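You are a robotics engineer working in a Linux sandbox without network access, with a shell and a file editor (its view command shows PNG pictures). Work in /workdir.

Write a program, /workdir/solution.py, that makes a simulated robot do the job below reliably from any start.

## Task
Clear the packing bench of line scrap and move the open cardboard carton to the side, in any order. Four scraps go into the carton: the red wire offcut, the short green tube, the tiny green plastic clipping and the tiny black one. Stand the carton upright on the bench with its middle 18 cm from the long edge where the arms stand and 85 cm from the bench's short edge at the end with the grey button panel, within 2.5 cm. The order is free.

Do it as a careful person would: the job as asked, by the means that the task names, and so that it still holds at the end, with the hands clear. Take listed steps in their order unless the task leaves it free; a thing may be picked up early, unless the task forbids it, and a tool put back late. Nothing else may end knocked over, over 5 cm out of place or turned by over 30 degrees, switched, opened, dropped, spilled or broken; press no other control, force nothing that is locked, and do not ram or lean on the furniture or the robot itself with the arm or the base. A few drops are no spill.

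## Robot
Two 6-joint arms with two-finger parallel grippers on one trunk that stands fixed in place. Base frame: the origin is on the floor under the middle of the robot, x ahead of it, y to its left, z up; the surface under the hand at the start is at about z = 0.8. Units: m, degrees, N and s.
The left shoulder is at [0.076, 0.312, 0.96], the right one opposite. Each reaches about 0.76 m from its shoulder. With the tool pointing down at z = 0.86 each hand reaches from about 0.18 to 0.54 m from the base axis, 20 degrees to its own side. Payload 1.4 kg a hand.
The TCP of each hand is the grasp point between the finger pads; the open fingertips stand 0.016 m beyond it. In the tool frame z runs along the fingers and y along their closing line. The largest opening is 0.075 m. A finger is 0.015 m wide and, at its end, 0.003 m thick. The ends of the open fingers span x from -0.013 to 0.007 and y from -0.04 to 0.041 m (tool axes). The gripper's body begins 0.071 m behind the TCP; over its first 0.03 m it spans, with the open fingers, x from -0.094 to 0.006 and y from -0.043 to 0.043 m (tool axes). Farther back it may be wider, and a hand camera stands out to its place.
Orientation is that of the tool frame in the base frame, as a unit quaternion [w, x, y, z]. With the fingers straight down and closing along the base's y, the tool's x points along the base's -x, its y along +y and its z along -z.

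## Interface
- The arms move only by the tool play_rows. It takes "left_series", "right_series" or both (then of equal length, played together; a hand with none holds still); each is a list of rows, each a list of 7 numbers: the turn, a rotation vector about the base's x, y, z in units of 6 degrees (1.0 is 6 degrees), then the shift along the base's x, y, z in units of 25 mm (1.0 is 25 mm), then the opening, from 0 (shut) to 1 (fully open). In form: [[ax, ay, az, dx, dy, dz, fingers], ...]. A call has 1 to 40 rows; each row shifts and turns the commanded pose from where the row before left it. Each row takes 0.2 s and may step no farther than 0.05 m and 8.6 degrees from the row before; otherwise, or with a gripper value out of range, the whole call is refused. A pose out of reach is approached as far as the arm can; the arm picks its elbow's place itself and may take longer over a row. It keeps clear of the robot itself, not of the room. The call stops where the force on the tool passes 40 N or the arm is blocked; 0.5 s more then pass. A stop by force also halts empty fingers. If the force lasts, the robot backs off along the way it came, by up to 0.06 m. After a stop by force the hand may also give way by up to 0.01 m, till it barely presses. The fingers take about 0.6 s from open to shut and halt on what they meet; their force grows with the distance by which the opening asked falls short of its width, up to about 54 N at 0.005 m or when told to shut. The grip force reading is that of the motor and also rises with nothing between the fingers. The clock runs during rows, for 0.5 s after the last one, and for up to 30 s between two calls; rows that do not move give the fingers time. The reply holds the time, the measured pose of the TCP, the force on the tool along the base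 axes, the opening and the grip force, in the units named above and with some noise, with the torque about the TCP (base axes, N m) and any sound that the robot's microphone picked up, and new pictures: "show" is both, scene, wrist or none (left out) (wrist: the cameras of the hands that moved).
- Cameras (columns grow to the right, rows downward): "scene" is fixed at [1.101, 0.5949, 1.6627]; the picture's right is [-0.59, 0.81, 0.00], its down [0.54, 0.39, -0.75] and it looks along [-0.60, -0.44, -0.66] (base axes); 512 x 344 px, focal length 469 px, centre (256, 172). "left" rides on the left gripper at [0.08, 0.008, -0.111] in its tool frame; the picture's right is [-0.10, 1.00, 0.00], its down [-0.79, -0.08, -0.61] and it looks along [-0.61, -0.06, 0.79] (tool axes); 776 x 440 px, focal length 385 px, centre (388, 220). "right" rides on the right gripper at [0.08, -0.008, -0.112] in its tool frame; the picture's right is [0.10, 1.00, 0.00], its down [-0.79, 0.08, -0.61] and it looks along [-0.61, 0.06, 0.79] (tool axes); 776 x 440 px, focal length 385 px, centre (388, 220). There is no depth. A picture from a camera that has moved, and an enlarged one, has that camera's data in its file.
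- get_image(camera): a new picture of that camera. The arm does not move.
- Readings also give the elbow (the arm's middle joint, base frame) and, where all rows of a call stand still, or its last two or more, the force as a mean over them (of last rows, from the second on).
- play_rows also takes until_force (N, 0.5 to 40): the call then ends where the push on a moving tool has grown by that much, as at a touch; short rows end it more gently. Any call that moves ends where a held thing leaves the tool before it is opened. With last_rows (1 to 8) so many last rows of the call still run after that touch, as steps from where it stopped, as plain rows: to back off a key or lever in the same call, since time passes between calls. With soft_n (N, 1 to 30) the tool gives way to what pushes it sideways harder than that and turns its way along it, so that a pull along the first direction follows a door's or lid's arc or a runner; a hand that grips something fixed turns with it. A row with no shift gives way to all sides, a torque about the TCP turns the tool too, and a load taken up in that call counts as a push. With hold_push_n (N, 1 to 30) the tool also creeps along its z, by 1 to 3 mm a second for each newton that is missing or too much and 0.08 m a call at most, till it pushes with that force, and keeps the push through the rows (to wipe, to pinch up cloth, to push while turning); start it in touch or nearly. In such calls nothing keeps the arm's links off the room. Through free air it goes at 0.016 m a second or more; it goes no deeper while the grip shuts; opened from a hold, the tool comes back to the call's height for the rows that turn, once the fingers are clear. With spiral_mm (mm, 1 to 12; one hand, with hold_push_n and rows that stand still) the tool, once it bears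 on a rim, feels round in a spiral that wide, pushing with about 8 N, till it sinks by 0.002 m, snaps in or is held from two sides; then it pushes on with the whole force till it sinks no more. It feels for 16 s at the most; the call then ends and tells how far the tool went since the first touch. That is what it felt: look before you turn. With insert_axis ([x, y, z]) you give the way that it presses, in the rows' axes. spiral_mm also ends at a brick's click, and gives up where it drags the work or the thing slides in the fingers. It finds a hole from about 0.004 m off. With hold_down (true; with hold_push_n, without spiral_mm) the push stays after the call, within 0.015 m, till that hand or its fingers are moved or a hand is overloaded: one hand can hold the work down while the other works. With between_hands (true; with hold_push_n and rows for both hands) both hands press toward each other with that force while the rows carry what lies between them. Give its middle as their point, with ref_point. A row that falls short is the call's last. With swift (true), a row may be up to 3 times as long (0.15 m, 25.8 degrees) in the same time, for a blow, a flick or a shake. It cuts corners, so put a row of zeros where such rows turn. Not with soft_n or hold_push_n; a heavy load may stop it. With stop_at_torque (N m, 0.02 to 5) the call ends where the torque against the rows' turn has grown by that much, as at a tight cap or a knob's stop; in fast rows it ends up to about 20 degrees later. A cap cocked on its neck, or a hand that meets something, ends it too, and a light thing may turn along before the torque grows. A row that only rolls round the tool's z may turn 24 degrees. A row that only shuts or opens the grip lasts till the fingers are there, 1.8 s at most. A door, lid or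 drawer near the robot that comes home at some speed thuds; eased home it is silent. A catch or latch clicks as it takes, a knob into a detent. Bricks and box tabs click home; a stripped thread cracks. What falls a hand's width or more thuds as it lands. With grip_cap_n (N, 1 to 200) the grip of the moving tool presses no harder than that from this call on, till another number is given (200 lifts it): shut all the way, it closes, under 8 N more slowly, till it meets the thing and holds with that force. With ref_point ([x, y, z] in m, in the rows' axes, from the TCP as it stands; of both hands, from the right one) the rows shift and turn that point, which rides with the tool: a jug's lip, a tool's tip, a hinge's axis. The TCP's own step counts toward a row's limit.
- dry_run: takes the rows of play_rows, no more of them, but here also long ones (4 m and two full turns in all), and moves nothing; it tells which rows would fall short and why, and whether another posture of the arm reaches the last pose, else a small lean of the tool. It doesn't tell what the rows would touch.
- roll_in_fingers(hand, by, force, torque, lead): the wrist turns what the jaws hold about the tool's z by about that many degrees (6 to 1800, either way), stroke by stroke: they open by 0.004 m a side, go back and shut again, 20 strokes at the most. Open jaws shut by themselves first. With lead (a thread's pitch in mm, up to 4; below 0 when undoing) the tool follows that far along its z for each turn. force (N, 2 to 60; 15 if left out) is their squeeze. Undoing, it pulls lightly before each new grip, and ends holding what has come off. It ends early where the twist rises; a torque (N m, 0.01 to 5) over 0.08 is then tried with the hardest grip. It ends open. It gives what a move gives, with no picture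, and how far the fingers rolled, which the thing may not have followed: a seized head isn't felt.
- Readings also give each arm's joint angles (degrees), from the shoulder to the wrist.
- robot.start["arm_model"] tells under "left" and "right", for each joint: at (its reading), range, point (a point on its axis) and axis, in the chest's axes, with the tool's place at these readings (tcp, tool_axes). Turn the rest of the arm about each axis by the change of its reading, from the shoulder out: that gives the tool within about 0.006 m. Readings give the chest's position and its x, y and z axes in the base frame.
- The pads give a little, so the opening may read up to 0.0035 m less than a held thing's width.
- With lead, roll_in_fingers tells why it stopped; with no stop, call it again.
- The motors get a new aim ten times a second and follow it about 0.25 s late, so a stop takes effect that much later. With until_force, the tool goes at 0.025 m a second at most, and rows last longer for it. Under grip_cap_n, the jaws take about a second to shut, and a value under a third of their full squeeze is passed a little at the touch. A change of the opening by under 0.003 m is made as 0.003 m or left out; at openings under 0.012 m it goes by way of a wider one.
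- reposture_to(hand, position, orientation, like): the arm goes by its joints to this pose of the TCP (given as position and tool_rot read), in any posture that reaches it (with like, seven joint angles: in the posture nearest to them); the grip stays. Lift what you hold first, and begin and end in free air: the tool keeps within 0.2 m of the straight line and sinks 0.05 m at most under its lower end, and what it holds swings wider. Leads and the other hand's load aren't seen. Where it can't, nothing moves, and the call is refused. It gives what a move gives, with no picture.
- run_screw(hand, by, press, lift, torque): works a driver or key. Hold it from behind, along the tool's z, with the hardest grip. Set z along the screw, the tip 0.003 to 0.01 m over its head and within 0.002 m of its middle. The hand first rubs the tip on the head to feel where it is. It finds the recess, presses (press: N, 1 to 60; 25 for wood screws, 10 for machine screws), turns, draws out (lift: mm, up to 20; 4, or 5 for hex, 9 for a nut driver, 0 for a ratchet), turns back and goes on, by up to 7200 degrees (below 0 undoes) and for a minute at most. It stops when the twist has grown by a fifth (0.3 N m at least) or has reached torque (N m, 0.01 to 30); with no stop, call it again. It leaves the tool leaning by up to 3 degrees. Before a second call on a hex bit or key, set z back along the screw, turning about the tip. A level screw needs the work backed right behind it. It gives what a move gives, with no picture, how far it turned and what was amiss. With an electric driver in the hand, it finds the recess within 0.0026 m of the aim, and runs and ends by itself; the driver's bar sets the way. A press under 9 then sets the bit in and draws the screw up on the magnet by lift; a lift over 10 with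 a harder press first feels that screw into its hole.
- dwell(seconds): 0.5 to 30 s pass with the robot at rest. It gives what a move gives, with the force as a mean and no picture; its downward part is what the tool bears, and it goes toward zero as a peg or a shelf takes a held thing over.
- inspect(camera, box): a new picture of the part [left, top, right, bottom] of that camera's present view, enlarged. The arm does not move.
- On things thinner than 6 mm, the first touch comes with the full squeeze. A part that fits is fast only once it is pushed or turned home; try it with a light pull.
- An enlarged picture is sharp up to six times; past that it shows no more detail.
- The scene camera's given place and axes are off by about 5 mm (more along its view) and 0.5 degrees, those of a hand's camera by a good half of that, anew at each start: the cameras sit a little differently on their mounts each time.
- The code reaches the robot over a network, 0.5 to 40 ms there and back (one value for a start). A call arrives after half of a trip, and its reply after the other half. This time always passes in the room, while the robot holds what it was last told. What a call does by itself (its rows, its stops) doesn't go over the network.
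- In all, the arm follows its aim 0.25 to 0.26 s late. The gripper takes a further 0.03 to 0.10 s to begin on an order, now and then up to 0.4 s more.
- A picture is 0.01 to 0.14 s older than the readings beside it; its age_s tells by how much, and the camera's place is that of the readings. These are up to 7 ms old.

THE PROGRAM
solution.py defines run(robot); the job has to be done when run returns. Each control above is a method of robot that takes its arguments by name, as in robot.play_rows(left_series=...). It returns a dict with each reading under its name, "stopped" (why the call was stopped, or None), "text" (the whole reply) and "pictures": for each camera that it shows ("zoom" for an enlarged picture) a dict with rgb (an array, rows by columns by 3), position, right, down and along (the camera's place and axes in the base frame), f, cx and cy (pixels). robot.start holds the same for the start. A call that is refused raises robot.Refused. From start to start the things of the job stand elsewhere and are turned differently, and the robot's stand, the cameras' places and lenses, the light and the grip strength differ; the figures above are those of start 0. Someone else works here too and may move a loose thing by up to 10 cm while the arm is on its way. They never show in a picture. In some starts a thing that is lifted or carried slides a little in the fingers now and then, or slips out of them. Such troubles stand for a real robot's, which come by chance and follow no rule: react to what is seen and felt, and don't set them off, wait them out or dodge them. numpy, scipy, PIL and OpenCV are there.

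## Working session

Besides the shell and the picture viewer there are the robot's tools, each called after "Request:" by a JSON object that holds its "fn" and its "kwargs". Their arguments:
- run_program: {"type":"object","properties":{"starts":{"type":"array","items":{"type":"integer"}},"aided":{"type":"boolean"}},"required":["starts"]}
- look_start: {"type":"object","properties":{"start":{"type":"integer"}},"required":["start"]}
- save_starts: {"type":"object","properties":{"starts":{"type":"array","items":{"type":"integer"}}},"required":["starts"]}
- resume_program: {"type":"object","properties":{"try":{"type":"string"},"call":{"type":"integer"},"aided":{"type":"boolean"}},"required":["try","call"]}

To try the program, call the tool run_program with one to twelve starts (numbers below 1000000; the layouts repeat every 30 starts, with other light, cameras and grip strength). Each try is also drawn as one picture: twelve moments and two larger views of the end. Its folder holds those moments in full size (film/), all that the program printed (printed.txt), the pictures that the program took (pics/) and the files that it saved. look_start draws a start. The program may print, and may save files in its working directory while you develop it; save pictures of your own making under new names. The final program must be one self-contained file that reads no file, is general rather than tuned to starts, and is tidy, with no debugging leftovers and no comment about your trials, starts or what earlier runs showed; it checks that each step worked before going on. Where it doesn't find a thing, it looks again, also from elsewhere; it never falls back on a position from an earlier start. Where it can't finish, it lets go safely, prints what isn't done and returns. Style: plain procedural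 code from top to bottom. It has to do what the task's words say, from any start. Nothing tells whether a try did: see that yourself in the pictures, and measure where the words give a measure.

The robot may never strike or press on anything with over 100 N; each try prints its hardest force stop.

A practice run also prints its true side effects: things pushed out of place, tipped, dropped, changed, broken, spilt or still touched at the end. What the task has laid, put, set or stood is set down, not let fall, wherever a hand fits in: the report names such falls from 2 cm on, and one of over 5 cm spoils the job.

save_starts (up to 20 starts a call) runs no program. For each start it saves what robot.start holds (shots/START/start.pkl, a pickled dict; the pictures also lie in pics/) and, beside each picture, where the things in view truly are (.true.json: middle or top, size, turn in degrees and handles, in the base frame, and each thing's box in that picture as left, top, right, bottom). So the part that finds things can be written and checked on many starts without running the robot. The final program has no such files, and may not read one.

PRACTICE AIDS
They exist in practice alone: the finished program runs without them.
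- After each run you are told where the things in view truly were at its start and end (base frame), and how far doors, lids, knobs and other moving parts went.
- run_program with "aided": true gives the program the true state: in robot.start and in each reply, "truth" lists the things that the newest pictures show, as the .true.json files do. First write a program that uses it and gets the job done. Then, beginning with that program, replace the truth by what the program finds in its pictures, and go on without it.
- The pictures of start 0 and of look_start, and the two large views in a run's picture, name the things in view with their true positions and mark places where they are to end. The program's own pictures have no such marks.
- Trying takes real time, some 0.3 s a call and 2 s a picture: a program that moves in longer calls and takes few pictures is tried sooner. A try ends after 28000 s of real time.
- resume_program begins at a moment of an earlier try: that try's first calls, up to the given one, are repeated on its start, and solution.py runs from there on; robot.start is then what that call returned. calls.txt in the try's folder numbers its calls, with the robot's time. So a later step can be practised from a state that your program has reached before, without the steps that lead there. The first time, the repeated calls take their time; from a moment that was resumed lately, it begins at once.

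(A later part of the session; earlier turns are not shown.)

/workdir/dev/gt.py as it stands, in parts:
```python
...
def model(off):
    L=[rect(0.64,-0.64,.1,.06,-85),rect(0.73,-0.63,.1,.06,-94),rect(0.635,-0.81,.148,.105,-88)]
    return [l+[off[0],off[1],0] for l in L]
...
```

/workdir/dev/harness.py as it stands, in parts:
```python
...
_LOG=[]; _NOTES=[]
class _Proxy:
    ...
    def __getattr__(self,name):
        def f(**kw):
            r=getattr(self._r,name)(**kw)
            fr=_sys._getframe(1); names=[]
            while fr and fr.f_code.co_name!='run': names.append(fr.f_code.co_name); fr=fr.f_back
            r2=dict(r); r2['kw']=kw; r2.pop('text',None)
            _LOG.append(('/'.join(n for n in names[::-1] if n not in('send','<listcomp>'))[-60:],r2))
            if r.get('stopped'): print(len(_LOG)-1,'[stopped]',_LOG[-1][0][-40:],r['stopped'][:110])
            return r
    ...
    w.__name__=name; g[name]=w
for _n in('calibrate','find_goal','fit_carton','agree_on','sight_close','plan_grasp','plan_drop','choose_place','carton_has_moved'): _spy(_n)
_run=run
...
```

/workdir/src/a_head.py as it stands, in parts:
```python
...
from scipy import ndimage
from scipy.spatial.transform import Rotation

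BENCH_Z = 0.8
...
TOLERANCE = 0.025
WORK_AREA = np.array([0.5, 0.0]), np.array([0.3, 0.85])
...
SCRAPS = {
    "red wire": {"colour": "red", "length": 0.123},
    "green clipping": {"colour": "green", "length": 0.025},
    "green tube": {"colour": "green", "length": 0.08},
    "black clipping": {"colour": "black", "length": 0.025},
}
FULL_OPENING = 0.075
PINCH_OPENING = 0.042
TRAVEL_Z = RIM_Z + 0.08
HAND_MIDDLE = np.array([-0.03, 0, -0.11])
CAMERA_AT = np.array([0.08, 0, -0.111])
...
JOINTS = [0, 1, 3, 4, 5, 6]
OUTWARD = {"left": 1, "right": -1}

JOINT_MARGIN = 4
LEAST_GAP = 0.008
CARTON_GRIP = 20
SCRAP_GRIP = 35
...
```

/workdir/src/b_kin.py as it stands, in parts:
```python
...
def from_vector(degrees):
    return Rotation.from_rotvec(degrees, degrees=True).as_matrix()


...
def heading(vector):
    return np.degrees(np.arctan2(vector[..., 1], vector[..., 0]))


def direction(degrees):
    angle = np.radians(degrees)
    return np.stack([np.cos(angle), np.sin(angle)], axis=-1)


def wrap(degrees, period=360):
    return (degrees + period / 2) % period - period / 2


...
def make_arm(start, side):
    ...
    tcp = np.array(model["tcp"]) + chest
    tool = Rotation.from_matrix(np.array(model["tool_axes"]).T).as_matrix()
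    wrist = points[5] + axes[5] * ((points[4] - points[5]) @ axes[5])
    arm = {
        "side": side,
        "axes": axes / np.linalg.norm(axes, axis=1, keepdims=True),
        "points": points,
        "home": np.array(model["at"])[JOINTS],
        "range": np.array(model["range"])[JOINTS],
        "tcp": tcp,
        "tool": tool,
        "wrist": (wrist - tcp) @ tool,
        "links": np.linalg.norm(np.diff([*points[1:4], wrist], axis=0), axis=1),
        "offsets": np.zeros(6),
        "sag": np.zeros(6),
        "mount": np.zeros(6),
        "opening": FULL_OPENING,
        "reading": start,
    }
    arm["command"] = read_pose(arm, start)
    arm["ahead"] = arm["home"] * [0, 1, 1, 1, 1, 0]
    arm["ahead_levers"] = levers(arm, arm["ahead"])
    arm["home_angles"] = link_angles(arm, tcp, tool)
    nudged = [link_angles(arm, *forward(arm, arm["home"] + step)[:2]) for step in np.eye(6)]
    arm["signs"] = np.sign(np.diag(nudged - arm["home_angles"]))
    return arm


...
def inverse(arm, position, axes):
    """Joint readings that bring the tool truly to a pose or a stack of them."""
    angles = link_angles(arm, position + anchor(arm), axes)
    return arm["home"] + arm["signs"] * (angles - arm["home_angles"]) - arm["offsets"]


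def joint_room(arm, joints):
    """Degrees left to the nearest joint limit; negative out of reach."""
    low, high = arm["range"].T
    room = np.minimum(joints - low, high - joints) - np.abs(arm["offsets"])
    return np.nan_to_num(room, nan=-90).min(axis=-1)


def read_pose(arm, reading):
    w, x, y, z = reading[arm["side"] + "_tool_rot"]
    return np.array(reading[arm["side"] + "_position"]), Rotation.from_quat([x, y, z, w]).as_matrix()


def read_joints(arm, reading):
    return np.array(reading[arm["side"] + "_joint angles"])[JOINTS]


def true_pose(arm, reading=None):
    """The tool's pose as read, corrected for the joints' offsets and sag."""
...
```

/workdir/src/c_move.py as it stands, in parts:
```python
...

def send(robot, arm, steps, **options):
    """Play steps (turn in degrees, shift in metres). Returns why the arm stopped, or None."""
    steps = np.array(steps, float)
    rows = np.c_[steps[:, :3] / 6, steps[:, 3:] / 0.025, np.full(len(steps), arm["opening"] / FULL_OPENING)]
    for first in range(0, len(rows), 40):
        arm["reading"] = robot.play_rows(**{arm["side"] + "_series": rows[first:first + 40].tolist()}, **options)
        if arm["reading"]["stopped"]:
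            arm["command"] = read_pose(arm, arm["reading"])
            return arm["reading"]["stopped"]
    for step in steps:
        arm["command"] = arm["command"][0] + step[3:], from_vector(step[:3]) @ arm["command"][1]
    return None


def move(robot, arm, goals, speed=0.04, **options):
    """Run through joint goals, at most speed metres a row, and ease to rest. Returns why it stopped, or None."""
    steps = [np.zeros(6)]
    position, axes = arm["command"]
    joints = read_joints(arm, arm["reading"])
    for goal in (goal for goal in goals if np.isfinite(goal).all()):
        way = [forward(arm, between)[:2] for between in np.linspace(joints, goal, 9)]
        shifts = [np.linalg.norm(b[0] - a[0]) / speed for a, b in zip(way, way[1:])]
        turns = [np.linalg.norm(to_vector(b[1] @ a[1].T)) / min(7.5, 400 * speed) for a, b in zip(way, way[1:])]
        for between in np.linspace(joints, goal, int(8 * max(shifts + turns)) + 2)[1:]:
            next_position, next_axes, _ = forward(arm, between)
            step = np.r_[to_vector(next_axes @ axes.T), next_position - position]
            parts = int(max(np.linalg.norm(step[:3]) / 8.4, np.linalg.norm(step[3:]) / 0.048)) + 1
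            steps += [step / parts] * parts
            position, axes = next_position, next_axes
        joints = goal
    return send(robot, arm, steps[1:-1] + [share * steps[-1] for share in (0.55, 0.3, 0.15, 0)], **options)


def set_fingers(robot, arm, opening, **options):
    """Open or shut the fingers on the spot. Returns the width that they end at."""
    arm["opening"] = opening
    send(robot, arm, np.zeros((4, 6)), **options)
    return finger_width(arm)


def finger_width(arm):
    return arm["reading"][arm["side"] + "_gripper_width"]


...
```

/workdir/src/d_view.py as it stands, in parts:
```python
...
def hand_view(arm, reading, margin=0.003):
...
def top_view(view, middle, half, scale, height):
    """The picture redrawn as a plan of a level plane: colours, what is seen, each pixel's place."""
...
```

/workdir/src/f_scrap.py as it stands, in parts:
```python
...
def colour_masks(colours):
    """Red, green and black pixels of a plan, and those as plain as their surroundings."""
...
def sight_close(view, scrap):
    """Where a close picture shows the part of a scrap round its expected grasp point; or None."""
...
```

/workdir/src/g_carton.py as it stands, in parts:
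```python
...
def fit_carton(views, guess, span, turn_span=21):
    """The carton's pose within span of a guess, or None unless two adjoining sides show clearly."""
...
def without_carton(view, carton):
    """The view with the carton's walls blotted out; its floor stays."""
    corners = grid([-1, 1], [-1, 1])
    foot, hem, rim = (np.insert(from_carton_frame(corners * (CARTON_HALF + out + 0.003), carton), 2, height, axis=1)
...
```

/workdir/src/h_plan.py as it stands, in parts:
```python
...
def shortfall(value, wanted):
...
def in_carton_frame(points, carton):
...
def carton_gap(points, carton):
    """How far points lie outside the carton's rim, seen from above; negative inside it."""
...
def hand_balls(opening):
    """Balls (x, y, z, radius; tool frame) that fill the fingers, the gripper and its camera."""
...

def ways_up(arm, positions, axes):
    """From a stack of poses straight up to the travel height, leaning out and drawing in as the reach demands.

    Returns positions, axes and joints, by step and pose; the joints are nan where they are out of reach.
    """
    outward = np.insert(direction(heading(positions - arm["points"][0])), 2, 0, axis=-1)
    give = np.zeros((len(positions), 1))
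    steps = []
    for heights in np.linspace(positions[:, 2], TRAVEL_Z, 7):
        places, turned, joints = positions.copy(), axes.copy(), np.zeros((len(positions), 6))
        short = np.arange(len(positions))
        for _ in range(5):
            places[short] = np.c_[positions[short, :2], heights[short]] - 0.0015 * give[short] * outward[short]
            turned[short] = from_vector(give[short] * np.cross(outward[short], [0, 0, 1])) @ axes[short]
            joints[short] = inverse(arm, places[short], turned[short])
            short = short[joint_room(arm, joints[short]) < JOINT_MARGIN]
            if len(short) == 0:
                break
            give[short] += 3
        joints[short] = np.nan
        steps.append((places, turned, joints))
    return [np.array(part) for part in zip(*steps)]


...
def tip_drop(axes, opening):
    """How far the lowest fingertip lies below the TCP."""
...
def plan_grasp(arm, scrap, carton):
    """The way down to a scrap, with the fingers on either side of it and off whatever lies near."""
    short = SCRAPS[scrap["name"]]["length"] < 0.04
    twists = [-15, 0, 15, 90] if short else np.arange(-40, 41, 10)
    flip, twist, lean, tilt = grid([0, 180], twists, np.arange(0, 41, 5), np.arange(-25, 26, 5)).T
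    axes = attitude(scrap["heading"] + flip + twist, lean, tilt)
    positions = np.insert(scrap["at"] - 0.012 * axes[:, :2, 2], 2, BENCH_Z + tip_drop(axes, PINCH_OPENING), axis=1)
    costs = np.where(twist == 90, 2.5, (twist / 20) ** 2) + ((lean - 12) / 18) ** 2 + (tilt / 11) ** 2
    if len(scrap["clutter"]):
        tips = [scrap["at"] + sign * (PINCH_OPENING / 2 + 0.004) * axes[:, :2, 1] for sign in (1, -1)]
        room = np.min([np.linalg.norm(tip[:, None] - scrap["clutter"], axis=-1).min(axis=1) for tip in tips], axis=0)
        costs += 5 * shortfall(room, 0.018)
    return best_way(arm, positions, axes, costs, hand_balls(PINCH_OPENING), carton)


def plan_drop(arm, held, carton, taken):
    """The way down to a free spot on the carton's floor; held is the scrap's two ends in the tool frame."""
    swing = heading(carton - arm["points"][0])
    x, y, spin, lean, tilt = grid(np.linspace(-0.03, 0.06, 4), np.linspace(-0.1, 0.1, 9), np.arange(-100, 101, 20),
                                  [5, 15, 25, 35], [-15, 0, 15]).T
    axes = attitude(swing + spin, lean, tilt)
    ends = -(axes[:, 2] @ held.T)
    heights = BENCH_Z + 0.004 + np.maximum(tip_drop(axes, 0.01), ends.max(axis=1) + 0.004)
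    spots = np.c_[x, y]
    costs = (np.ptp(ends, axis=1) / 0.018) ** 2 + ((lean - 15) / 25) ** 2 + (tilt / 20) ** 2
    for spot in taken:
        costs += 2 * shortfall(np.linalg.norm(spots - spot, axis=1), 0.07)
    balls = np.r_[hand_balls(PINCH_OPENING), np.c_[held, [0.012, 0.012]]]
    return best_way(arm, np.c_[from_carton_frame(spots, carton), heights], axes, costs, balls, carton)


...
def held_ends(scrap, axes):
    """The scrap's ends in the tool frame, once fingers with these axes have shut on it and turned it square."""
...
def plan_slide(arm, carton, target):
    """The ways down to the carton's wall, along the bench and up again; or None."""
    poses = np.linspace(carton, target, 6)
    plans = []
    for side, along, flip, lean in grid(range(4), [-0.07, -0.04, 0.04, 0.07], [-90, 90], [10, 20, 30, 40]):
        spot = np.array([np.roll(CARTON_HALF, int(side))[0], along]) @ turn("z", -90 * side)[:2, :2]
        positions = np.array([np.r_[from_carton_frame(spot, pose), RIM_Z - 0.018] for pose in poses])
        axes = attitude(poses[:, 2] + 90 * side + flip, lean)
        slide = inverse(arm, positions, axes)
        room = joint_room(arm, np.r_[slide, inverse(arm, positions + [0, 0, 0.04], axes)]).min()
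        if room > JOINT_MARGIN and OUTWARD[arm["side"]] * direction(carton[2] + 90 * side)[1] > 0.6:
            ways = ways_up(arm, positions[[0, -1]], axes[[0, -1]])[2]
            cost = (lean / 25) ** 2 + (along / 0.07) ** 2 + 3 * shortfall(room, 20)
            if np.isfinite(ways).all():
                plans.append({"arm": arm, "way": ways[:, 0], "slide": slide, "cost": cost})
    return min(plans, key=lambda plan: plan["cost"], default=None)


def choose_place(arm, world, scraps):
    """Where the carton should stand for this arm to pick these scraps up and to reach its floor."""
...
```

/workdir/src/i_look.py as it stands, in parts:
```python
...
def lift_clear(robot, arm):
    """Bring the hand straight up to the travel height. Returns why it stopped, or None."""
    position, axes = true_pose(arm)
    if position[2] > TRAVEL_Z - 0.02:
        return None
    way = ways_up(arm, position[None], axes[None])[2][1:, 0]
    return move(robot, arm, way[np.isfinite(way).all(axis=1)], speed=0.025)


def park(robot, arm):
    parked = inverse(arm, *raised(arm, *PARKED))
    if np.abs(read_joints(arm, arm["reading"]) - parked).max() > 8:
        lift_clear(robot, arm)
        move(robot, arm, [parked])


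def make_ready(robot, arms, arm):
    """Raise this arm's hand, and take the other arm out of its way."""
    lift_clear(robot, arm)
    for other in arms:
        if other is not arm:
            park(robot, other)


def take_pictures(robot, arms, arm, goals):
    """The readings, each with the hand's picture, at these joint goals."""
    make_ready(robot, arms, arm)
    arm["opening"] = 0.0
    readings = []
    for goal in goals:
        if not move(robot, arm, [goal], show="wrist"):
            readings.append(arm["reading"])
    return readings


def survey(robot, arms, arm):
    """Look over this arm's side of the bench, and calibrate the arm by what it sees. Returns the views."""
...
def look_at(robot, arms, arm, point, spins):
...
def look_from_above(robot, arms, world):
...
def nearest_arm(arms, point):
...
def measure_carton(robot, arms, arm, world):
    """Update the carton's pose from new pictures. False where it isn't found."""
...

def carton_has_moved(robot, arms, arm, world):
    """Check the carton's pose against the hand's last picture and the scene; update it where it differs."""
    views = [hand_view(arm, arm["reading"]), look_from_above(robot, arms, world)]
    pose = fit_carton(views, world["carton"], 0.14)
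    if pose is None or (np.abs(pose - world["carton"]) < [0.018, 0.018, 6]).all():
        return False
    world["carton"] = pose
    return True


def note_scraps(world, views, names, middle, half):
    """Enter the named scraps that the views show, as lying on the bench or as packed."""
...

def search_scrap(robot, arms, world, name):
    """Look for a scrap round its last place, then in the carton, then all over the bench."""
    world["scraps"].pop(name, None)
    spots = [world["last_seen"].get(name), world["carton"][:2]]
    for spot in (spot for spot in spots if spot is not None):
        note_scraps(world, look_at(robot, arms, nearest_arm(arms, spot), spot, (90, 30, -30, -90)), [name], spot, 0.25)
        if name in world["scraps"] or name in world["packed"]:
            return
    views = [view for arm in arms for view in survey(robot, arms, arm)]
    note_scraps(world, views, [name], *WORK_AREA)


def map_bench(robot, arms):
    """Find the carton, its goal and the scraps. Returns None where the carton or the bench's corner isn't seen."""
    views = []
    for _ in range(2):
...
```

```bash
cd /workdir && python3 - <<'E'
import re
def sub(f,a,b):
    s=open(f).read(); assert s.count(a)==1,(f,a,s.count(a)); open(f,'w').write(s.replace(a,b))
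sub('src/a_head.py','PINCH_OPENING = 0.042\n','PINCH_OPENING = 0.042\nRELEASE_OPENING = 0.026\n')
sub('src/a_head.py','JOINT_MARGIN = 4\n','JOINT_MARGIN = 4\nLEAST_ELBOW_BEND = 18\n')
sub('src/b_kin.py','''    arm["signs"] = np.sign(np.diag(nudged - arm["home_angles"]))
''','''    arm["signs"] = np.sign(np.diag(nudged - arm["home_angles"]))
    arm["range"][2, 0] = arm["home"][2] - arm["home_angles"][2] + LEAST_ELBOW_BEND
''')
sub('src/b_kin.py','"range": np.array(model["range"])[JOINTS]','"range": np.array(model["range"], float)[JOINTS]')
s=open('src/c_move.py').read()
a=s.index('def send'); b=s.index('def move')
s=s[:a]+'''def send(robot, arm, steps, **options):
    """Play steps (turn in degrees, shift in metres). True where the arm has followed them to the end."""
    steps = np.array(steps, float)
    rows = np.c_[steps[:, :3] / 6, steps[:, 3:] / 0.025, np.full(len(steps), arm["opening"] / FULL_OPENING)]
    for first in range(0, len(rows), 40):
        arm["reading"] = robot.play_rows(**{arm["side"] + "_series": rows[first:first + 40].tolist()}, **options)
        for step in steps[first:first + 40]:
            arm["command"] = arm["command"][0] + step[3:], from_vector(step[:3]) @ arm["command"][1]
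        reached = read_pose(arm, arm["reading"])
        lag = np.linalg.norm(reached[0] - arm["command"][0])
        if arm["reading"]["stopped"] or "out of reach" in arm["reading"]["text"] or lag > 0.04:
            arm["command"] = reached
            return False
    return True


'''+s[b:]
s=s.replace('"""Run through joint goals, at most speed metres a row, and ease to rest. Returns why it stopped, or None."""','"""Run through joint goals, at most speed metres a row, and ease to rest. True where the arm got there."""')
s=s.replace('''def set_fingers(robot''','''def settle(robot, arm, place):
    """Work off what the joints' friction leaves between the TCP and a place, seen from above."""
    for _ in range(3):
        miss = place - true_pose(arm)[0][:2]
        if np.linalg.norm(miss) < 0.003 or not send(robot, arm, [np.r_[0, 0, 0, np.clip(miss, -0.008, 0.008), 0]]):
            return


def set_fingers(robot''')
open('src/c_move.py','w').write(s)

sub('src/h_plan.py','for _ in range(5):\n            places[short]','for _ in range(7):\n            places[short]')
sub('src/h_plan.py','np.arange(0, 41, 5), np.arange(-25, 26, 5)).T','np.arange(0, 46, 5), np.arange(-25, 26, 5)).T')
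sub('src/h_plan.py','''    if len(scrap["clutter"]):
        tips = [scrap["at"] + sign * (PINCH_OPENING / 2 + 0.004) * axes[:, :2, 1] for sign in (1, -1)]
        room = np.min([np.linalg.norm(tip[:, None] - scrap["clutter"], axis=-1).min(axis=1) for tip in tips], axis=0)
        costs += 5 * shortfall(room, 0.018)
''','''    if len(scrap["clutter"]):
        clutter = KDTree(scrap["clutter"])
        tip = (PINCH_OPENING / 2 + 0.004) * axes[:, :2, 1]
        end = length / 2 * direction(scrap["heading"] + twist)
        costs += 5 * shortfall(clutter.query(scrap["at"] + [tip, -tip])[0].min(axis=0), 0.018)
        costs += 3 * shortfall(clutter.query(scrap["at"] + [end, -end])[0].min(axis=0), 0.025) * np.abs(twist) / 20
''')
sub('src/h_plan.py','''    short = SCRAPS[scrap["name"]]["length"] < 0.04
    twists = [-15, 0, 15, 90] if short else np.arange(-40, 41, 10)
''','''    length = SCRAPS[scrap["name"]]["length"]
    twists = [-15, 0, 15, 90] if length < 0.04 else np.arange(-40, 41, 10)
''')
sub('src/a_head.py','from scipy.spatial.transform','from scipy.spatial import KDTree\nfrom scipy.spatial.transform')
sub('src/h_plan.py','balls = np.r_[hand_balls(PINCH_OPENING), np.c_[held','balls = np.r_[hand_balls(RELEASE_OPENING), np.c_[held')
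sub('src/h_plan.py','plans.append({"arm": arm, "way": ways[:, 0], "slide": slide, "cost": cost})','plans.append({"arm": arm, "way": ways[:, 0], "slide": slide, "places": positions[:, :2], "cost": cost})')

sub('src/i_look.py','''    """Bring the hand straight up to the travel height. Returns why it stopped, or None."""
    position, axes = true_pose(arm)
    if position[2] > TRAVEL_Z - 0.02:
        return None
    way = ways_up(arm, position[None], axes[None])[2][1:, 0]
    return move(robot, arm, way[np.isfinite(way).all(axis=1)], speed=0.025)
''','''    """Bring the hand straight up to the travel height. True where it is there."""
    for _ in range(3):
        position, axes = true_pose(arm)
        if position[2] > TRAVEL_Z - 0.025:
            return True
        move(robot, arm, ways_up(arm, position[None], axes[None])[2][1:, 0], speed=0.025)
    return False
''')
sub('src/i_look.py','''    if np.abs(read_joints(arm, arm["reading"]) - parked).max() > 8:
        lift_clear(robot, arm)
        move(robot, arm, [parked])
''','''    if np.abs(read_joints(arm, arm["reading"]) - parked).max() < 8:
        return True
    return lift_clear(robot, arm) and move(robot, arm, [parked])
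''')
sub('src/i_look.py','''    """Raise this arm's hand, and take the other arm out of its way."""
    lift_clear(robot, arm)
    for other in arms:
        if other is not arm:
            park(robot, other)
''','''    """Raise this arm's hand, and take the other arm out of its way. True where both worked."""
    return lift_clear(robot, arm) and all(park(robot, other) for other in arms if other is not arm)
''')
sub('src/i_look.py','''    make_ready(robot, arms, arm)
    arm["opening"] = 0.0
    readings = []
    for goal in goals:
        if not move(robot, arm, [goal], show="wrist"):
            readings.append(arm["reading"])
    return readings
''','''    readings = []
    if make_ready(robot, arms, arm):
        arm["opening"] = 0.0
        for goal in goals:
            if move(robot, arm, [goal], show="wrist"):
                readings.append(arm["reading"])
    return readings
''')
sub('src/i_look.py','''    spots = [world["last_seen"].get(name), world["carton"][:2]]
    for spot in (spot for spot in spots if spot is not None):
        note_scraps(world, look_at(robot, arms, nearest_arm(arms, spot), spot, (90, 30, -30, -90)), [name], spot, 0.25)
        if name in world["scraps"] or name in world["packed"]:
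            return
    views = [view for arm in arms for view in survey(robot, arms, arm)]
    note_scraps(world, views, [name], *WORK_AREA)
''','''    spots = [world["last_seen"].get(name), world["carton"][:2]]
    views = []
    for spot in (spot for spot in spots if spot is not None):
        views += look_at(robot, arms, nearest_arm(arms, spot), spot, (90, 30, -30, -90))
        note_scraps(world, views, [name], spot, 0.25)
        if name in world["scraps"] or name in world["packed"]:
            return
    views += [view for arm in arms for view in survey(robot, arms, arm)]
    note_scraps(world, views, [name], *WORK_AREA)
    if name not in world["scraps"] and name not in world["packed"]:
        note_glimpse(world, views, name)
''')
sub('src/i_look.py','''def search_scrap(''','''def note_glimpse(world, views, name):
    """Enter a scrap as packed where a part of it shows on the carton's floor, away from others of its colour."""
    carton, colour = world["carton"], SCRAPS[name]["colour"]
    for view in views:
        colours, seen, places = top_view(without_carton(view, carton), carton[:2], 0.2, 0.001, BENCH_Z + 0.008)
        on_floor = ndimage.binary_erosion(seen & (carton_gap(places, carton) < -0.01), iterations=3)
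        spots = in_carton_frame(places[colour_masks(colours)[0][colour] & on_floor], carton)
        for other, spot in world["packed"].items():
            if SCRAPS[other]["colour"] == colour:
                spots = spots[np.linalg.norm(spots - spot, axis=1) > SCRAPS[other]["length"] / 2 + 0.02]
        if len(spots) > 100:
            world["packed"][name] = np.median(spots, axis=0)
            return


def search_scrap(''')
E
cat > src/j_act.py <<'E'


# ---------------------------------------------------------------- handling

def come_above(robot, arms, arm, world, way):
    """Go to the top of a way down. True where the hand got there and the carton still stands as planned."""
    return (make_ready(robot, arms, arm) and move(robot, arm, way[-1:], show="wrist")
            and not carton_has_moved(robot, arms, arm, world))


def slide_carton(robot, arms, world, plan, target):
    """Pinch the carton's wall, slide the carton along the bench, let go and measure where it stands."""
    arm = plan["arm"]
    arm["opening"] = FULL_OPENING
    if come_above(robot, arms, arm, world, plan["way"]) and move(robot, arm, plan["way"][-2::-1], speed=0.01):
        settle(robot, arm, plan["places"][0])
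        set_fingers(robot, arm, 0.0, grip_cap_n=CARTON_GRIP)
        if is_holding(arm) and move(robot, arm, plan["slide"][1:], speed=0.012):
            settle(robot, arm, plan["places"][-1])
            world["carton"] = target
        set_fingers(robot, arm, FULL_OPENING)
    return measure_carton(robot, arms, arm, world)


def bring_carton(robot, arms, world, target, within):
    """Slide the carton till it is measured near a target pose; each slide widens "near" by a fifth."""
    for slides in range(6):
        carton = world["carton"]
        if np.linalg.norm(carton[:2] - target[:2]) < within * (1 + slides / 5):
            return
        for share in (1, 0.75, 0.5, 0.25):
            stop = carton + share * (target - carton)
            plans = [plan for plan in (plan_slide(arm, carton, stop) for arm in arms) if plan]
            if plans:
                break
        if not plans or not slide_carton(robot, arms, world, min(plans, key=lambda plan: plan["cost"]), stop):
            return


def touch_down(robot, arm, position, axes):
    """Lower the hand onto the surface expected at a pose. True where it has come to rest about there."""
    if not move(robot, arm, [inverse(arm, position + [0, 0, 0.008], axes)], speed=0.008):
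        return False
    stalls = 0
    for _ in range(16):
        before = true_pose(arm)[0] - position
        correction = -0.6 * before[:2] * (before[2] > 0.002 and stalls < 2)
        if not send(robot, arm, [np.r_[0, 0, 0, np.clip(correction, -0.005, 0.005), -0.003]]):
            return False
        height = true_pose(arm)[0][2] - position[2]
        stalls = stalls + 1 if before[2] - height < 0.0008 else 0
        if height < -0.008 or stalls >= (1 if height < 0.001 else 2 if height < 0.004 else 5):
            break
    return height < 0.015


def pick_up(robot, arms, arm, world, scrap, grasp):
    """Grip a scrap and lift it to the travel height. True where it is held."""
    arm["opening"] = PINCH_OPENING
    if not come_above(robot, arms, arm, world, grasp["way"]):
        return False
    if not move(robot, arm, grasp["way"][-2:0:-1], speed=0.025, show="wrist"):
        return False
    seen = sight_close(hand_view(arm, arm["reading"]), scrap)
    if not seen or np.linalg.norm(seen["at"] - scrap["at"]) > 0.015:
        return False
    if abs(wrap(seen["heading"] - scrap["heading"], 180)) > 25:
        return False
    if not touch_down(robot, arm, grasp["position"] + np.r_[seen["at"] - scrap["at"], 0], grasp["axes"]):
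        return False
    # Tilted fingers rise off the bench as they shut, so the hand has to sink by as much.
    sink = tip_drop(grasp["axes"], PINCH_OPENING) - tip_drop(grasp["axes"], 0.01)
    if sink > 0.002:
        send(robot, arm, [[0, 0, 0, 0, 0, -sink]])
    set_fingers(robot, arm, 0.0, grip_cap_n=SCRAP_GRIP)
    if not is_holding(arm):
        let_go(robot, arm)
        return False
    move(robot, arm, grasp["way"][1:], speed=0.025)
    return is_holding(arm)


def let_go(robot, arm):
    """Ease the fingers' push on what they stand on, and open them a little."""
    send(robot, arm, [[0, 0, 0, 0, 0, 0.005]])
    set_fingers(robot, arm, RELEASE_OPENING)


def set_down(robot, arm, plan):
    """From the top of a way down, set the held scrap down. True where it has been let go at the bottom."""
    if move(robot, arm, plan["way"][-2:0:-1], speed=0.02) and touch_down(robot, arm, plan["position"], plan["axes"]):
        let_go(robot, arm)
        return True
    return False


def put_in_carton(robot, arms, arm, world, scrap, grasp):
    """Set the held scrap down on the carton's floor and see it lie there; else put it back on the bench."""
    name = scrap["name"]
    held = held_ends(scrap, grasp["axes"])
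    for _ in range(4):
        drop = plan_drop(arm, held, world["carton"], world["packed"].values())
        if not drop:
            break
        if come_above(robot, arms, arm, world, drop["way"]) and set_down(robot, arm, drop):
            ends = drop["position"] + held @ drop["axes"].T
            laid = {"name": name, "at": ends.mean(axis=0)[:2], "heading": heading(ends[0] - ends[1])}
            world["last_seen"][name] = laid["at"]
            if move(robot, arm, drop["way"][1:2], speed=0.01, show="wrist"):
                if sight_close(hand_view(arm, arm["reading"]), laid):
                    world["packed"][name] = in_carton_frame(laid["at"], world["carton"])
                move(robot, arm, drop["way"][2:], speed=0.025)
            return
        if not is_holding(arm):
            world["last_seen"][name] = true_pose(arm)[0][:2]
            return
    if make_ready(robot, arms, arm) and move(robot, arm, grasp["way"][-1:]):
        set_down(robot, arm, grasp)
    set_fingers(robot, arm, RELEASE_OPENING)


def pack_scrap(robot, arms, world, name):
    """One try at moving a scrap from the bench into the carton."""
    scrap = world["scraps"][name]
    world["last_seen"][name] = scrap["at"]
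    arm = nearest_arm(arms, scrap["at"])
    place = choose_place(arm, world, [one for one in world["scraps"].values() if nearest_arm(arms, one["at"]) is arm])
    bring_carton(robot, arms, world, place, 0.02)
    grasp = plan_grasp(arm, scrap, world["carton"])
    if grasp and pick_up(robot, arms, arm, world, scrap, grasp):
        put_in_carton(robot, arms, arm, world, scrap, grasp)
    del world["scraps"][name]


def place_carton(robot, arms, world):
    """Stand the carton at its goal and take the hands away. Returns the distance left, or None where it isn't seen."""
    arm = nearest_arm(arms, world["carton"])
    for _ in range(3):
        if not measure_carton(robot, arms, arm, world):
            return None
        bring_carton(robot, arms, world, world["goal"], 0.008)
        for one in arms:
            park(robot, one)
        if not carton_has_moved(robot, arms, None, world):
            break
    return np.linalg.norm(world["carton"][:2] - world["goal"][:2])


def do_job(robot, arms):
    """Returns a list of what isn't done."""
    for arm in arms:
        lift_clear(robot, arm)
    world = map_bench(robot, arms)
    if world is None:
        return ["the carton or the bench's corner wasn't found, so nothing was moved"]
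    for _ in range(2):
        for name in SCRAPS:
            for _ in range(5):
                if name not in world["scraps"] and name not in world["packed"]:
                    search_scrap(robot, arms, world, name)
                if name not in world["scraps"]:
                    break
                pack_scrap(robot, arms, world, name)
        miss = place_carton(robot, arms, world)
        undone = [f"the {name} isn't seen in the carton" for name in SCRAPS if name not in world["packed"]]
        if miss is None or miss > TOLERANCE:
            undone.append("the carton isn't seen at its place")
        if not undone:
            break
    return undone


def run(robot):
    arms = [make_arm(robot.start, side) for side in OUTWARD]
    try:
        undone = do_job(robot, arms)
    except robot.Refused as refusal:
        undone = [f"the job was broken off, as a call was refused ({refusal})"]
        for arm in arms:
            set_fingers(robot, arm, PINCH_OPENING)
            lift_clear(robot, arm)
    if undone:
        print("Not done: " + "; ".join(undone) + ".")
    else:
        print("Done: the four scraps lie in the carton, and the carton stands at its place.")
E
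python3 - <<'E'
def sub(f,a,b):
    s=open(f).read(); assert s.count(a)==1,(f,a,s.count(a)); open(f,'w').write(s.replace(a,b))
sub('/workdir/src/c_move.py','''    """Open or shut the fingers on the spot. Returns the width that they end at."""
    arm["opening"] = opening
    send(robot, arm, np.zeros((4, 6)), **options)
    return finger_width(arm)


def finger_width(arm):
    return arm["reading"][arm["side"] + "_gripper_width"]
''','''    arm["opening"] = opening
    send(robot, arm, np.zeros((4, 6)), **options)


def is_holding(arm):
    return arm["opening"] == 0 and arm["reading"][arm["side"] + "_gripper_width"] > 0.002
''')
sub('/workdir/src/i_look.py','''def carton_has_moved(robot, arms, arm, world):
    """Check the carton's pose against the hand's last picture and the scene; update it where it differs."""
    views = [hand_view(arm, arm["reading"]), look_from_above(robot, arms, world)]
    pose = fit_carton(views, world["carton"], 0.14)
''','''def carton_has_moved(robot, arms, world, views):
    """Check the carton's pose against the scene and any other views; update it where it differs."""
    pose = fit_carton(views + [look_from_above(robot, arms, world)], world["carton"], 0.14)
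''')
sub('/workdir/src/j_act.py','not carton_has_moved(robot, arms, arm, world))','not carton_has_moved(robot, arms, world, [hand_view(arm, arm["reading"])]))')
sub('/workdir/src/j_act.py','carton_has_moved(robot, arms, None, world)','carton_has_moved(robot, arms, world, [])')
E
cat dev/t13.py
```

```text
exec(open('dev/lib.py').read())
import time
np.set_printoptions(precision=2)
def lt(A): return 'yaw %4d lean %2d tilt %3d'%(heading(-A[:,0]),np.degrees(np.arcsin(-A[2,0])),np.degrees(np.arcsin(A[2,1])))
for d in sys.argv[1:]:
    L,S,T,V=load(d); arms=[S[s][0] for s in S]; views=V['left']+V['right']; t0=time.time()
    g,h=find_goal(views); c=fit_carton(views,np.array([.5,0,0]),.34,84); t1=time.time()
    w={'carton':c,'heading':h,'goal':np.r_[g,h],'scraps':{},'packed':{}}; note_scraps(w,views,SCRAPS,*WORK_AREA)
    print(d[9:],'goal',(g-T['off']-[.5,-.15])*1e3,'carton',c,(c[:2]-T['carton']['centre'][:2])*1e3,'%.0fs %.0fs'%(t1-t0,time.time()-t1))
    for arm in arms:
        own=[s for s in w['scraps'].values() if nearest_arm(arms,s['at']) is arm]; t0=time.time()
        p=choose_place(arm,w,own); sl=[plan_slide(a,w['carton'],p) for a in arms]; print('  ',arm['side'],'stay' if p is w['carton'] else p,[s and round(s['cost'],1) for s in sl],'%.0fs'%(time.time()-t0)); w['carton']=p
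        for s in own:
            gr=plan_grasp(arm,s,p); dr=gr and plan_drop(arm,held_ends(s,gr['axes']),p,[])
            print('      ',s['name'].ljust(15),(s['at']-T[s['name']]['centre'][:2])*1e3,gr and (lt(gr['axes']),'twist %d'%wrap(heading(gr['axes'][:,1])+90-s['heading'],180),round(float(gr['cost']),1)),dr and (lt(dr['axes']),round(float(dr['cost']),1)))
            del w['scraps'][s['name']]
    print('   final',[s and round(s['cost'],1) for s in [plan_slide(a,w['carton'],w['goal']) for a in arms]])
```

```bash
cd /workdir && python3 - <<'E'
def sub(f,a,b):
    s=open(f).read(); assert s.count(a)==1,(f,a,s.count(a)); open(f,'w').write(s.replace(a,b))
sub('src/h_plan.py','def ways_up(arm, positions, axes):','def ways_up(arm, positions, axes, margin=JOINT_MARGIN):')
sub('src/h_plan.py','joints[short]) < JOINT_MARGIN]','joints[short]) < margin]')
sub('src/i_look.py','''        move(robot, arm, ways_up(arm, position[None], axes[None])[2][1:, 0], speed=0.025)
''','''        margin = min(JOINT_MARGIN, joint_room(arm, read_joints(arm, arm["reading"])) - 1)
        move(robot, arm, ways_up(arm, position[None], axes[None], margin)[2][1:, 0], speed=0.025)
''')
E
nproc; ls -d runs/007_start* | wc -l; ls -d runs/007_start* | xargs -P 4 -n 3 python3 dev/t13.py > /tmp/t13.txt 2>&1; python3 - <<'E'
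import re
L=open('/tmp/t13.txt').read().split('\n')
cur=''
for l in L:
    if 'goal' in l: cur=l.split()[0]
    m=re.findall(r"(\d+\.\d)\)",l)
    if 'None' in l and ('clipping' in l or 'wire' in l or 'tube' in l) or any(float(x)>3 for x in m) or 'Error' in l or 'final [None, None]' in l: print(cur,re.sub(' +',' ',l))
E
```

```text
2
10
start9  final [np.float64(3.6), np.float64(1.0)]
start2  right [ 0.6 -0.15 0. ] [np.float64(4.2), np.float64(1.8)] 4s
start2  final [np.float64(4.2), np.float64(1.7)]
```

```bash
cd /workdir && sed -i "s/'carton_has_moved'): _spy/'carton_has_moved','plan_slide'): _spy/; s/,'plan_slide'//" dev/harness.py && python3 - <<'E'
s=open('/workdir/dev/harness.py').read()
s=s.replace("""            if r.get('stopped'): print(""","""            if 'out of reach' in r.get('text',''): print(len(_LOG)-1,'[reach]',_LOG[-1][0][-40:],[v for k,v in r.items() if 'out of reach' in k])
            if r.get('stopped'): print(""")
open('/workdir/dev/harness.py','w').write(s)
E
cat src/*.py dev/harness.py > solution.py && python3 -m pyflakes solution.py 2>/dev/null | head; python3 -c "import ast;ast.parse(open('solution.py').read())"; df -h /workdir | tail -1; du -sh runs
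```

```text
/dev/vda        252G  3.5G   78G   5% /
1.9G	runs
```

Request:
{"fn": "run_program", "kwargs": {"starts": [2,27,31,33,35,36,38,40,41,43,44,45], "aided": true}}

```text
start 2: the program did not end by itself; ended at 80 s after 29 calls; force stops 0; side effects: none; picture: runs/011_start2/film.png
truly, at the start (base frame, m): red wire offcut middle [0.579, 0.513, 0.804], turned 86.0 degrees; open cardboard box middle [0.55, 0.038, 0.89], turned -90.0 degrees; plastic clipping middle [0.588, 0.376, 0.803], turned -106.0 degrees; packing bench top [0.83, 0.025, 0.8], turned -90.0 degrees; green tube offcut middle [0.624, -0.506, 0.804], turned 63.0 degrees; plastic clipping middle [0.567, -0.544, 0.803], turned 100.0 degrees; pen middle [0.73, 0.5, 0.805], turned -96.0 degrees; marker pen middle [0.8, 0.48, 0.809], turned -82.0 degrees
truly, at the end (base frame, m): red wire offcut middle [0.579, 0.513, 0.804], turned 86.0 degrees; open cardboard box middle [0.55, 0.038, 0.89], turned -90.0 degrees; plastic clipping middle [0.588, 0.376, 0.803], turned -106.0 degrees; packing bench top [0.83, 0.025, 0.8], turned -90.0 degrees; green tube offcut middle [0.624, -0.506, 0.804], turned 63.0 degrees; plastic clipping middle [0.567, -0.544, 0.803], turned 100.0 degrees

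start 27: the program ran to its end; ended at 399 s after 179 calls; force stops 0; side effects: none; picture: runs/011_start27/film.png
truly, at the start (base frame, m): red wire offcut middle [0.357, 0.5, 0.804], turned -123.0 degrees; open cardboard box middle [0.447, 0.138, 0.89], turned -93.0 degrees; plastic clipping middle [0.666, 0.36, 0.803], turned -148.0 degrees; packing bench top [0.73, 0.025, 0.8], turned -90.0 degrees; green tube offcut middle [0.478, -0.491, 0.804], turned 117.0 degrees; plastic clipping middle [0.628, -0.462, 0.803], turned -174.0 degrees; pen middle [0.63, 0.5, 0.805], turned -96.0 degrees; packing tape roll middle [0.66, 0.7, 0.824], turned -90.0 degrees; marker pen middle [0.7, 0.48, 0.809], turned -82.0 degrees; shipping label middle [0.64, -0.64, 0.801], turned -85.0 degrees
truly, at the end (base frame, m): red wire offcut middle [0.463, -0.178, 0.81], turned 75.0 degrees; open cardboard box middle [0.492, -0.149, 0.89], turned -90.0 degrees; plastic clipping middle [0.498, -0.095, 0.809], turned -117.0 degrees; packing bench top [0.73, 0.025, 0.8], turned -90.0 degrees; green tube offcut middle [0.532, -0.122, 0.81], turned -106.0 degrees; plastic clipping middle [0.482, -0.104, 0.809], turned -111.0 degrees
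truly, parts that move: barcode scanner trigger turns from 0 (shut) to 12 (open) degrees: -0 at the start, -0 to -0 on the way, -0 at the end; tare key slides from 0 (shut) to 2 (open) mm: -0 at the start, -0 to -0 on the way, -0 at the end
104 [stopped] pack_scrap/put_in_carton/come_above/move stopped in row 5 (right hand): the held thing left the tool; the commanded pose is now the measured one
Done: the four scraps lie in the carton, and the carton stands at its place.

start 31: the program ran to its end; ended at 406 s after 185 calls; force stops 0; side effects: none; picture: runs/011_start31/film.png
truly, at the start (base frame, m): red wire offcut middle [0.432, 0.553, 0.804], turned 93.0 degrees; open cardboard box middle [0.447, 0.048, 0.89], turned -90.0 degrees; packing bench top [0.73, 0.025, 0.8], turned -90.0 degrees; green tube offcut middle [0.433, -0.55, 0.804], turned 102.0 degrees; plastic clipping middle [0.523, -0.544, 0.803], turned 91.0 degrees; pen middle [0.63, 0.5, 0.805], turned -96.0 degrees; marker pen middle [0.7, 0.48, 0.809], turned -82.0 degrees; packing tape roll middle [0.66, 0.7, 0.824], turned -90.0 degrees; shipping label middle [0.64, -0.64, 0.801], turned -85.0 degrees
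truly, at the end (base frame, m): red wire offcut middle [0.506, -0.168, 0.81], turned -82.0 degrees; open cardboard box middle [0.494, -0.149, 0.89], turned -90.0 degrees; plastic clipping middle [0.501, -0.089, 0.809], turned 63.0 degrees; packing bench top [0.73, 0.025, 0.8], turned -90.0 degrees; green tube offcut middle [0.463, -0.145, 0.81], turned -102.0 degrees; plastic clipping middle [0.532, -0.117, 0.809], turned -105.0 degrees
truly, parts that move: barcode scanner trigger turns from 0 (shut) to 12 (open) degrees: -0 at the start, -0 to -0 on the way, -0 at the end; tare key slides from 0 (shut) to 2 (open) mm: -0 at the start, -0 to -0 on the way, -0 at the end
Done: the four scraps lie in the carton, and the carton stands at its place.

start 33: the program ran to its end; ended at 379 s after 166 calls; force stops 0; side effects: none; picture: runs/011_start33/film.png
truly, at the start (base frame, m): red wire offcut middle [0.534, 0.415, 0.804], turned -107.0 degrees; open cardboard box middle [0.574, 0.02, 0.89], turned -90.0 degrees; plastic clipping middle [0.558, 0.298, 0.803], turned -48.0 degrees; packing bench top [0.73, -0.025, 0.8], turned -90.0 degrees; green tube offcut middle [0.365, -0.553, 0.804], turned 60.0 degrees; plastic clipping middle [0.485, -0.459, 0.803], turned 143.0 degrees; pen middle [0.63, 0.45, 0.805], turned -96.0 degrees; packing tape roll middle [0.66, 0.65, 0.824], turned -90.0 degrees; marker pen middle [0.7, 0.43, 0.809], turned -82.0 degrees
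truly, at the end (base frame, m): red wire offcut middle [0.478, -0.239, 0.81], turned 107.0 degrees; open cardboard box middle [0.49, -0.203, 0.89], turned -90.0 degrees; plastic clipping middle [0.496, -0.204, 0.809], turned -60.0 degrees; packing bench top [0.73, -0.025, 0.8], turned -90.0 degrees; green tube offcut middle [0.47, -0.169, 0.814], turned -105.0 degrees
truly, parts that move: barcode scanner trigger turns from 0 (shut) to 12 (open) degrees: -0 at the start, -0 to -0 on the way, -0 at the end; tare key slides from 0 (shut) to 2 (open) mm: -0 at the start, -0 to -0 on the way, -0 at the end
Done: the four scraps lie in the carton, and the carton stands at its place.

start 35: the program ran to its end; ended at 359 s after 169 calls; force stops 0; side effects: none; picture: runs/011_start35/film.png
truly, at the start (base frame, m): red wire offcut middle [0.38, 0.352, 0.804], turned -22.0 degrees; open cardboard box middle [0.567, -0.053, 0.89], turned -90.0 degrees; plastic clipping middle [0.533, 0.263, 0.803], turned 157.0 degrees; packing bench top [0.73, -0.025, 0.8], turned -90.0 degrees; green tube offcut middle [0.561, -0.478, 0.804], turned 103.0 degrees; pen middle [0.63, 0.45, 0.805], turned -96.0 degrees; packing tape roll middle [0.66, 0.65, 0.824], turned -90.0 degrees
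truly, at the end (base frame, m): red wire offcut middle [0.511, -0.196, 0.81], turned -64.0 degrees; open cardboard box middle [0.499, -0.199, 0.89], turned -90.0 degrees; plastic clipping middle [0.505, -0.256, 0.809], turned 97.0 degrees; packing bench top [0.73, -0.025, 0.8], turned -90.0 degrees
truly, parts that move: barcode scanner trigger turns from 0 (shut) to 12 (open) degrees: -0 at the start, -0 to -0 on the way, -0 at the end; tare key slides from 0 (shut) to 2 (open) mm: -0 at the start, -0 to -0 on the way, -0 at the end
Done: the four scraps lie in the carton, and the carton stands at its place.

start 36: the program ran to its end; ended at 390 s after 170 calls; force stops 0; side effects: none; picture: runs/011_start36/film.png
truly, at the start (base frame, m): red wire offcut middle [0.456, 0.474, 0.804], turned -90.0 degrees; open cardboard box middle [0.511, 0.151, 0.89], turned -90.0 degrees; plastic clipping middle [0.583, 0.508, 0.803], turned 166.0 degrees; packing bench top [0.73, 0.025, 0.8], turned -90.0 degrees; green tube offcut middle [0.354, -0.358, 0.804], turned 175.0 degrees; plastic clipping middle [0.437, -0.444, 0.803], turned -29.0 degrees; pen middle [0.63, 0.5, 0.805], turned -96.0 degrees; packing tape roll middle [0.66, 0.7, 0.824], turned -90.0 degrees; marker pen middle [0.7, 0.48, 0.809], turned -82.0 degrees; shipping label middle [0.64, -0.64, 0.801], turned -85.0 degrees
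truly, at the end (base frame, m): red wire offcut middle [0.46, -0.177, 0.81], turned 98.0 degrees; open cardboard box middle [0.498, -0.149, 0.89], turned -90.0 degrees; plastic clipping middle [0.538, -0.178, 0.809], turned 106.0 degrees; packing bench top [0.73, 0.025, 0.8], turned -90.0 degrees; green tube offcut middle [0.532, -0.121, 0.81], turned -99.0 degrees
truly, parts that move: barcode scanner trigger turns from 0 (shut) to 12 (open) degrees: -0 at the start, -0 to -0 on the way, -0 at the end; tare key slides from 0 (shut) to 2 (open) mm: -0 at the start, -0 to -0 on the way, -0 at the end
Done: the four scraps lie in the carton, and the carton stands at its place.

start 38: the program ran to its end; ended at 346 s after 159 calls; force stops 0; side effects: none; picture: runs/011_start38/film.png
truly, at the start (base frame, m): red wire offcut middle [0.353, 0.532, 0.804], turned -50.0 degrees; open cardboard box middle [0.518, 0.145, 0.89], turned -90.0 degrees; plastic clipping middle [0.532, 0.382, 0.803], turned -141.0 degrees; packing bench top [0.68, 0.075, 0.8], turned -90.0 degrees; green tube offcut middle [0.384, -0.36, 0.804], turned -45.0 degrees; plastic clipping middle [0.58, -0.317, 0.803], turned 39.0 degrees; pen middle [0.58, 0.55, 0.805], turned -96.0 degrees; shipping label middle [0.59, -0.59, 0.801], turned -85.0 degrees; shipping label middle [0.68, -0.58, 0.801], turned -94.0 degrees; packing tape roll middle [0.61, 0.75, 0.824], turned -90.0 degrees
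truly, at the end (base frame, m): red wire offcut middle [0.458, -0.134, 0.81], turned -83.0 degrees; open cardboard box middle [0.445, -0.106, 0.89], turned -90.0 degrees; plastic clipping middle [0.457, -0.102, 0.809], turned 95.0 degrees; packing bench top [0.68, 0.075, 0.8], turned -90.0 degrees; green tube offcut middle [0.485, -0.076, 0.81], turned 75.0 degrees
truly, parts that move: barcode scanner trigger turns from 0 (shut) to 12 (open) degrees: -0 at the start, -0 to -0 on the way, -0 at the end; tare key slides from 0 (shut) to 2 (open) mm: -0 at the start, -0 to -0 on the way, -0 at the end
Done: the four scraps lie in the carton, and the carton stands at its place.

start 40: the program ran to its end; ended at 341 s after 156 calls; force stops 0; side effects: none; picture: runs/011_start40/film.png
truly, at the start (base frame, m): red wire offcut middle [0.385, 0.524, 0.804], turned 77.0 degrees; open cardboard box middle [0.51, 0.151, 0.89], turned -90.0 degrees; plastic clipping middle [0.549, 0.407, 0.803], turned 39.0 degrees; packing bench top [0.73, 0.025, 0.8], turned -90.0 degrees; green tube offcut middle [0.476, -0.466, 0.804], turned 165.0 degrees; pen middle [0.63, 0.5, 0.805], turned -96.0 degrees; marker pen middle [0.7, 0.48, 0.809], turned -82.0 degrees; packing tape roll middle [0.66, 0.7, 0.824], turned -90.0 degrees; shipping label middle [0.64, -0.64, 0.801], turned -85.0 degrees
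truly, at the end (base frame, m): red wire offcut middle [0.477, -0.183, 0.81], turned -83.0 degrees; open cardboard box middle [0.496, -0.158, 0.89], turned -91.0 degrees; plastic clipping middle [0.531, -0.189, 0.809], turned -77.0 degrees; packing bench top [0.73, 0.025, 0.8], turned -90.0 degrees
truly, parts that move: barcode scanner trigger turns from 0 (shut) to 12 (open) degrees: -0 at the start, -0 to -0 on the way, -0 at the end; tare key slides from 0 (shut) to 2 (open) mm: -0 at the start, -0 to -0 on the way, -0 at the end
Done: the four scraps lie in the carton, and the carton stands at its place.

start 41: the program ran to its end; ended at 347 s after 158 calls; force stops 0; side effects: none; picture: runs/011_start41/film.png
truly, at the start (base frame, m): red wire offcut middle [0.404, 0.457, 0.804], turned -115.0 degrees; open cardboard box middle [0.452, 0.114, 0.89], turned -90.0 degrees; plastic clipping middle [0.509, 0.408, 0.803], turned 52.0 degrees; packing bench top [0.73, 0.025, 0.8], turned -90.0 degrees; green tube offcut middle [0.464, -0.542, 0.804], turned -161.0 degrees; packing tape roll middle [0.66, 0.7, 0.824], turned -90.0 degrees; shipping label middle [0.64, -0.64, 0.801], turned -85.0 degrees
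truly, at the end (base frame, m): red wire offcut middle [0.472, -0.142, 0.81], turned -98.0 degrees; open cardboard box middle [0.495, -0.147, 0.89], turned -89.0 degrees; plastic clipping middle [0.531, -0.177, 0.809], turned -103.0 degrees
truly, parts that move: barcode scanner trigger turns from 0 (shut) to 12 (open) degrees: -0 at the start, -0 to -0 on the way, -0 at the end; tare key slides from 0 (shut) to 2 (open) mm: -0 at the start, -0 to -0 on the way, -0 at the end
Done: the four scraps lie in the carton, and the carton stands at its place.

start 43: the program ran to its end; ended at 406 s after 187 calls; force stops 0; side effects: none; picture: runs/011_start43/film.png
truly, at the start (base frame, m): red wire offcut middle [0.447, 0.349, 0.804], turned -32.0 degrees; open cardboard box middle [0.519, -0.067, 0.89], turned -90.0 degrees; plastic clipping middle [0.544, 0.209, 0.803], turned 33.0 degrees; green tube offcut middle [0.458, -0.45, 0.804], turned 52.0 degrees; plastic clipping middle [0.387, -0.436, 0.803], turned 178.0 degrees; pen middle [0.63, 0.45, 0.805], turned -96.0 degrees
truly, at the end (base frame, m): red wire offcut middle [0.504, -0.227, 0.81], turned -86.0 degrees; open cardboard box middle [0.495, -0.201, 0.89], turned -90.0 degrees; plastic clipping middle [0.508, -0.199, 0.811], turned -66.0 degrees
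truly, parts that move: barcode scanner trigger turns from 0 (shut) to 12 (open) degrees: -0 at the start, -0 to -0 on the way, -0 at the end; tare key slides from 0 (shut) to 2 (open) mm: -0 at the start, -0 to -0 on the way, -0 at the end
Done: the four scraps lie in the carton, and the carton stands at its place.

start 44: the program ran to its end; ended at 369 s after 169 calls; force stops 0; side effects: none; picture: runs/011_start44/film.png
truly, at the start (base frame, m): red wire offcut middle [0.403, 0.359, 0.804], turned -2.0 degrees; open cardboard box middle [0.53, 0.019, 0.89], turned -90.0 degrees; plastic clipping middle [0.487, 0.514, 0.803], turned 179.0 degrees; green tube offcut middle [0.406, -0.361, 0.804], turned 11.0 degrees; plastic clipping middle [0.528, -0.544, 0.803], turned -9.0 degrees; pen middle [0.63, 0.5, 0.805], turned -96.0 degrees; marker pen middle [0.7, 0.48, 0.809], turned -82.0 degrees; shipping label middle [0.64, -0.64, 0.801], turned -85.0 degrees
truly, at the end (base frame, m): red wire offcut middle [0.527, -0.13, 0.81], turned 59.0 degrees; open cardboard box middle [0.494, -0.159, 0.89], turned -90.0 degrees; plastic clipping middle [0.502, -0.193, 0.813], turned 109.0 degrees; green tube offcut middle [0.464, -0.157, 0.81], turned 88.0 degrees
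truly, parts that move: barcode scanner trigger turns from 0 (shut) to 12 (open) degrees: -0 at the start, -0 to -0 on the way, -0 at the end; tare key slides from 0 (shut) to 2 (open) mm: -0 at the start, -0 to -0 on the way, -0 at the end
Done: the four scraps lie in the carton, and the carton stands at its place.

start 45: the program ran to its end; ended at 414 s after 184 calls; force stops 0; side effects: none; picture: runs/011_start45/film.png
truly, at the start (base frame, m): red wire offcut middle [0.407, 0.41, 0.804], turned 155.0 degrees; open cardboard box middle [0.504, 0.105, 0.89], turned -90.0 degrees; plastic clipping middle [0.522, 0.393, 0.803], turned -130.0 degrees; packing bench top [0.68, -0.025, 0.8], turned -90.0 degrees; green tube offcut middle [0.324, -0.473, 0.804], turned -151.0 degrees; plastic clipping middle [0.418, -0.41, 0.803], turned -96.0 degrees; pen middle [0.58, 0.45, 0.805], turned -96.0 degrees; marker pen middle [0.65, 0.43, 0.809], turned -82.0 degrees; packing tape roll middle [0.61, 0.65, 0.824], turned -90.0 degrees; shipping label middle [0.59, -0.69, 0.801], turned -85.0 degrees; small cardboard box middle [0.82, 0.38, 0.845], turned -93.0 degrees
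truly, at the end (base frame, m): red wire offcut middle [0.426, -0.175, 0.81], turned -107.0 degrees; open cardboard box middle [0.444, -0.198, 0.89], turned -89.0 degrees; plastic clipping middle [0.451, -0.224, 0.809], turned 117.0 degrees; packing bench top [0.68, -0.025, 0.8], turned -90.0 degrees; green tube offcut middle [0.482, -0.167, 0.81], turned -103.0 degrees; plastic clipping middle [0.452, -0.14, 0.809], turned 79.0 degrees
truly, parts that move: barcode scanner trigger turns from 0 (shut) to 12 (open) degrees: -0 at the start, -0 to -0 on the way, -0 at the end; tare key slides from 0 (shut) to 2 (open) mm: -0 at the start, -0 to -0 on the way, -0 at the end
Done: the four scraps lie in the carton, and the carton stands at its place.
```

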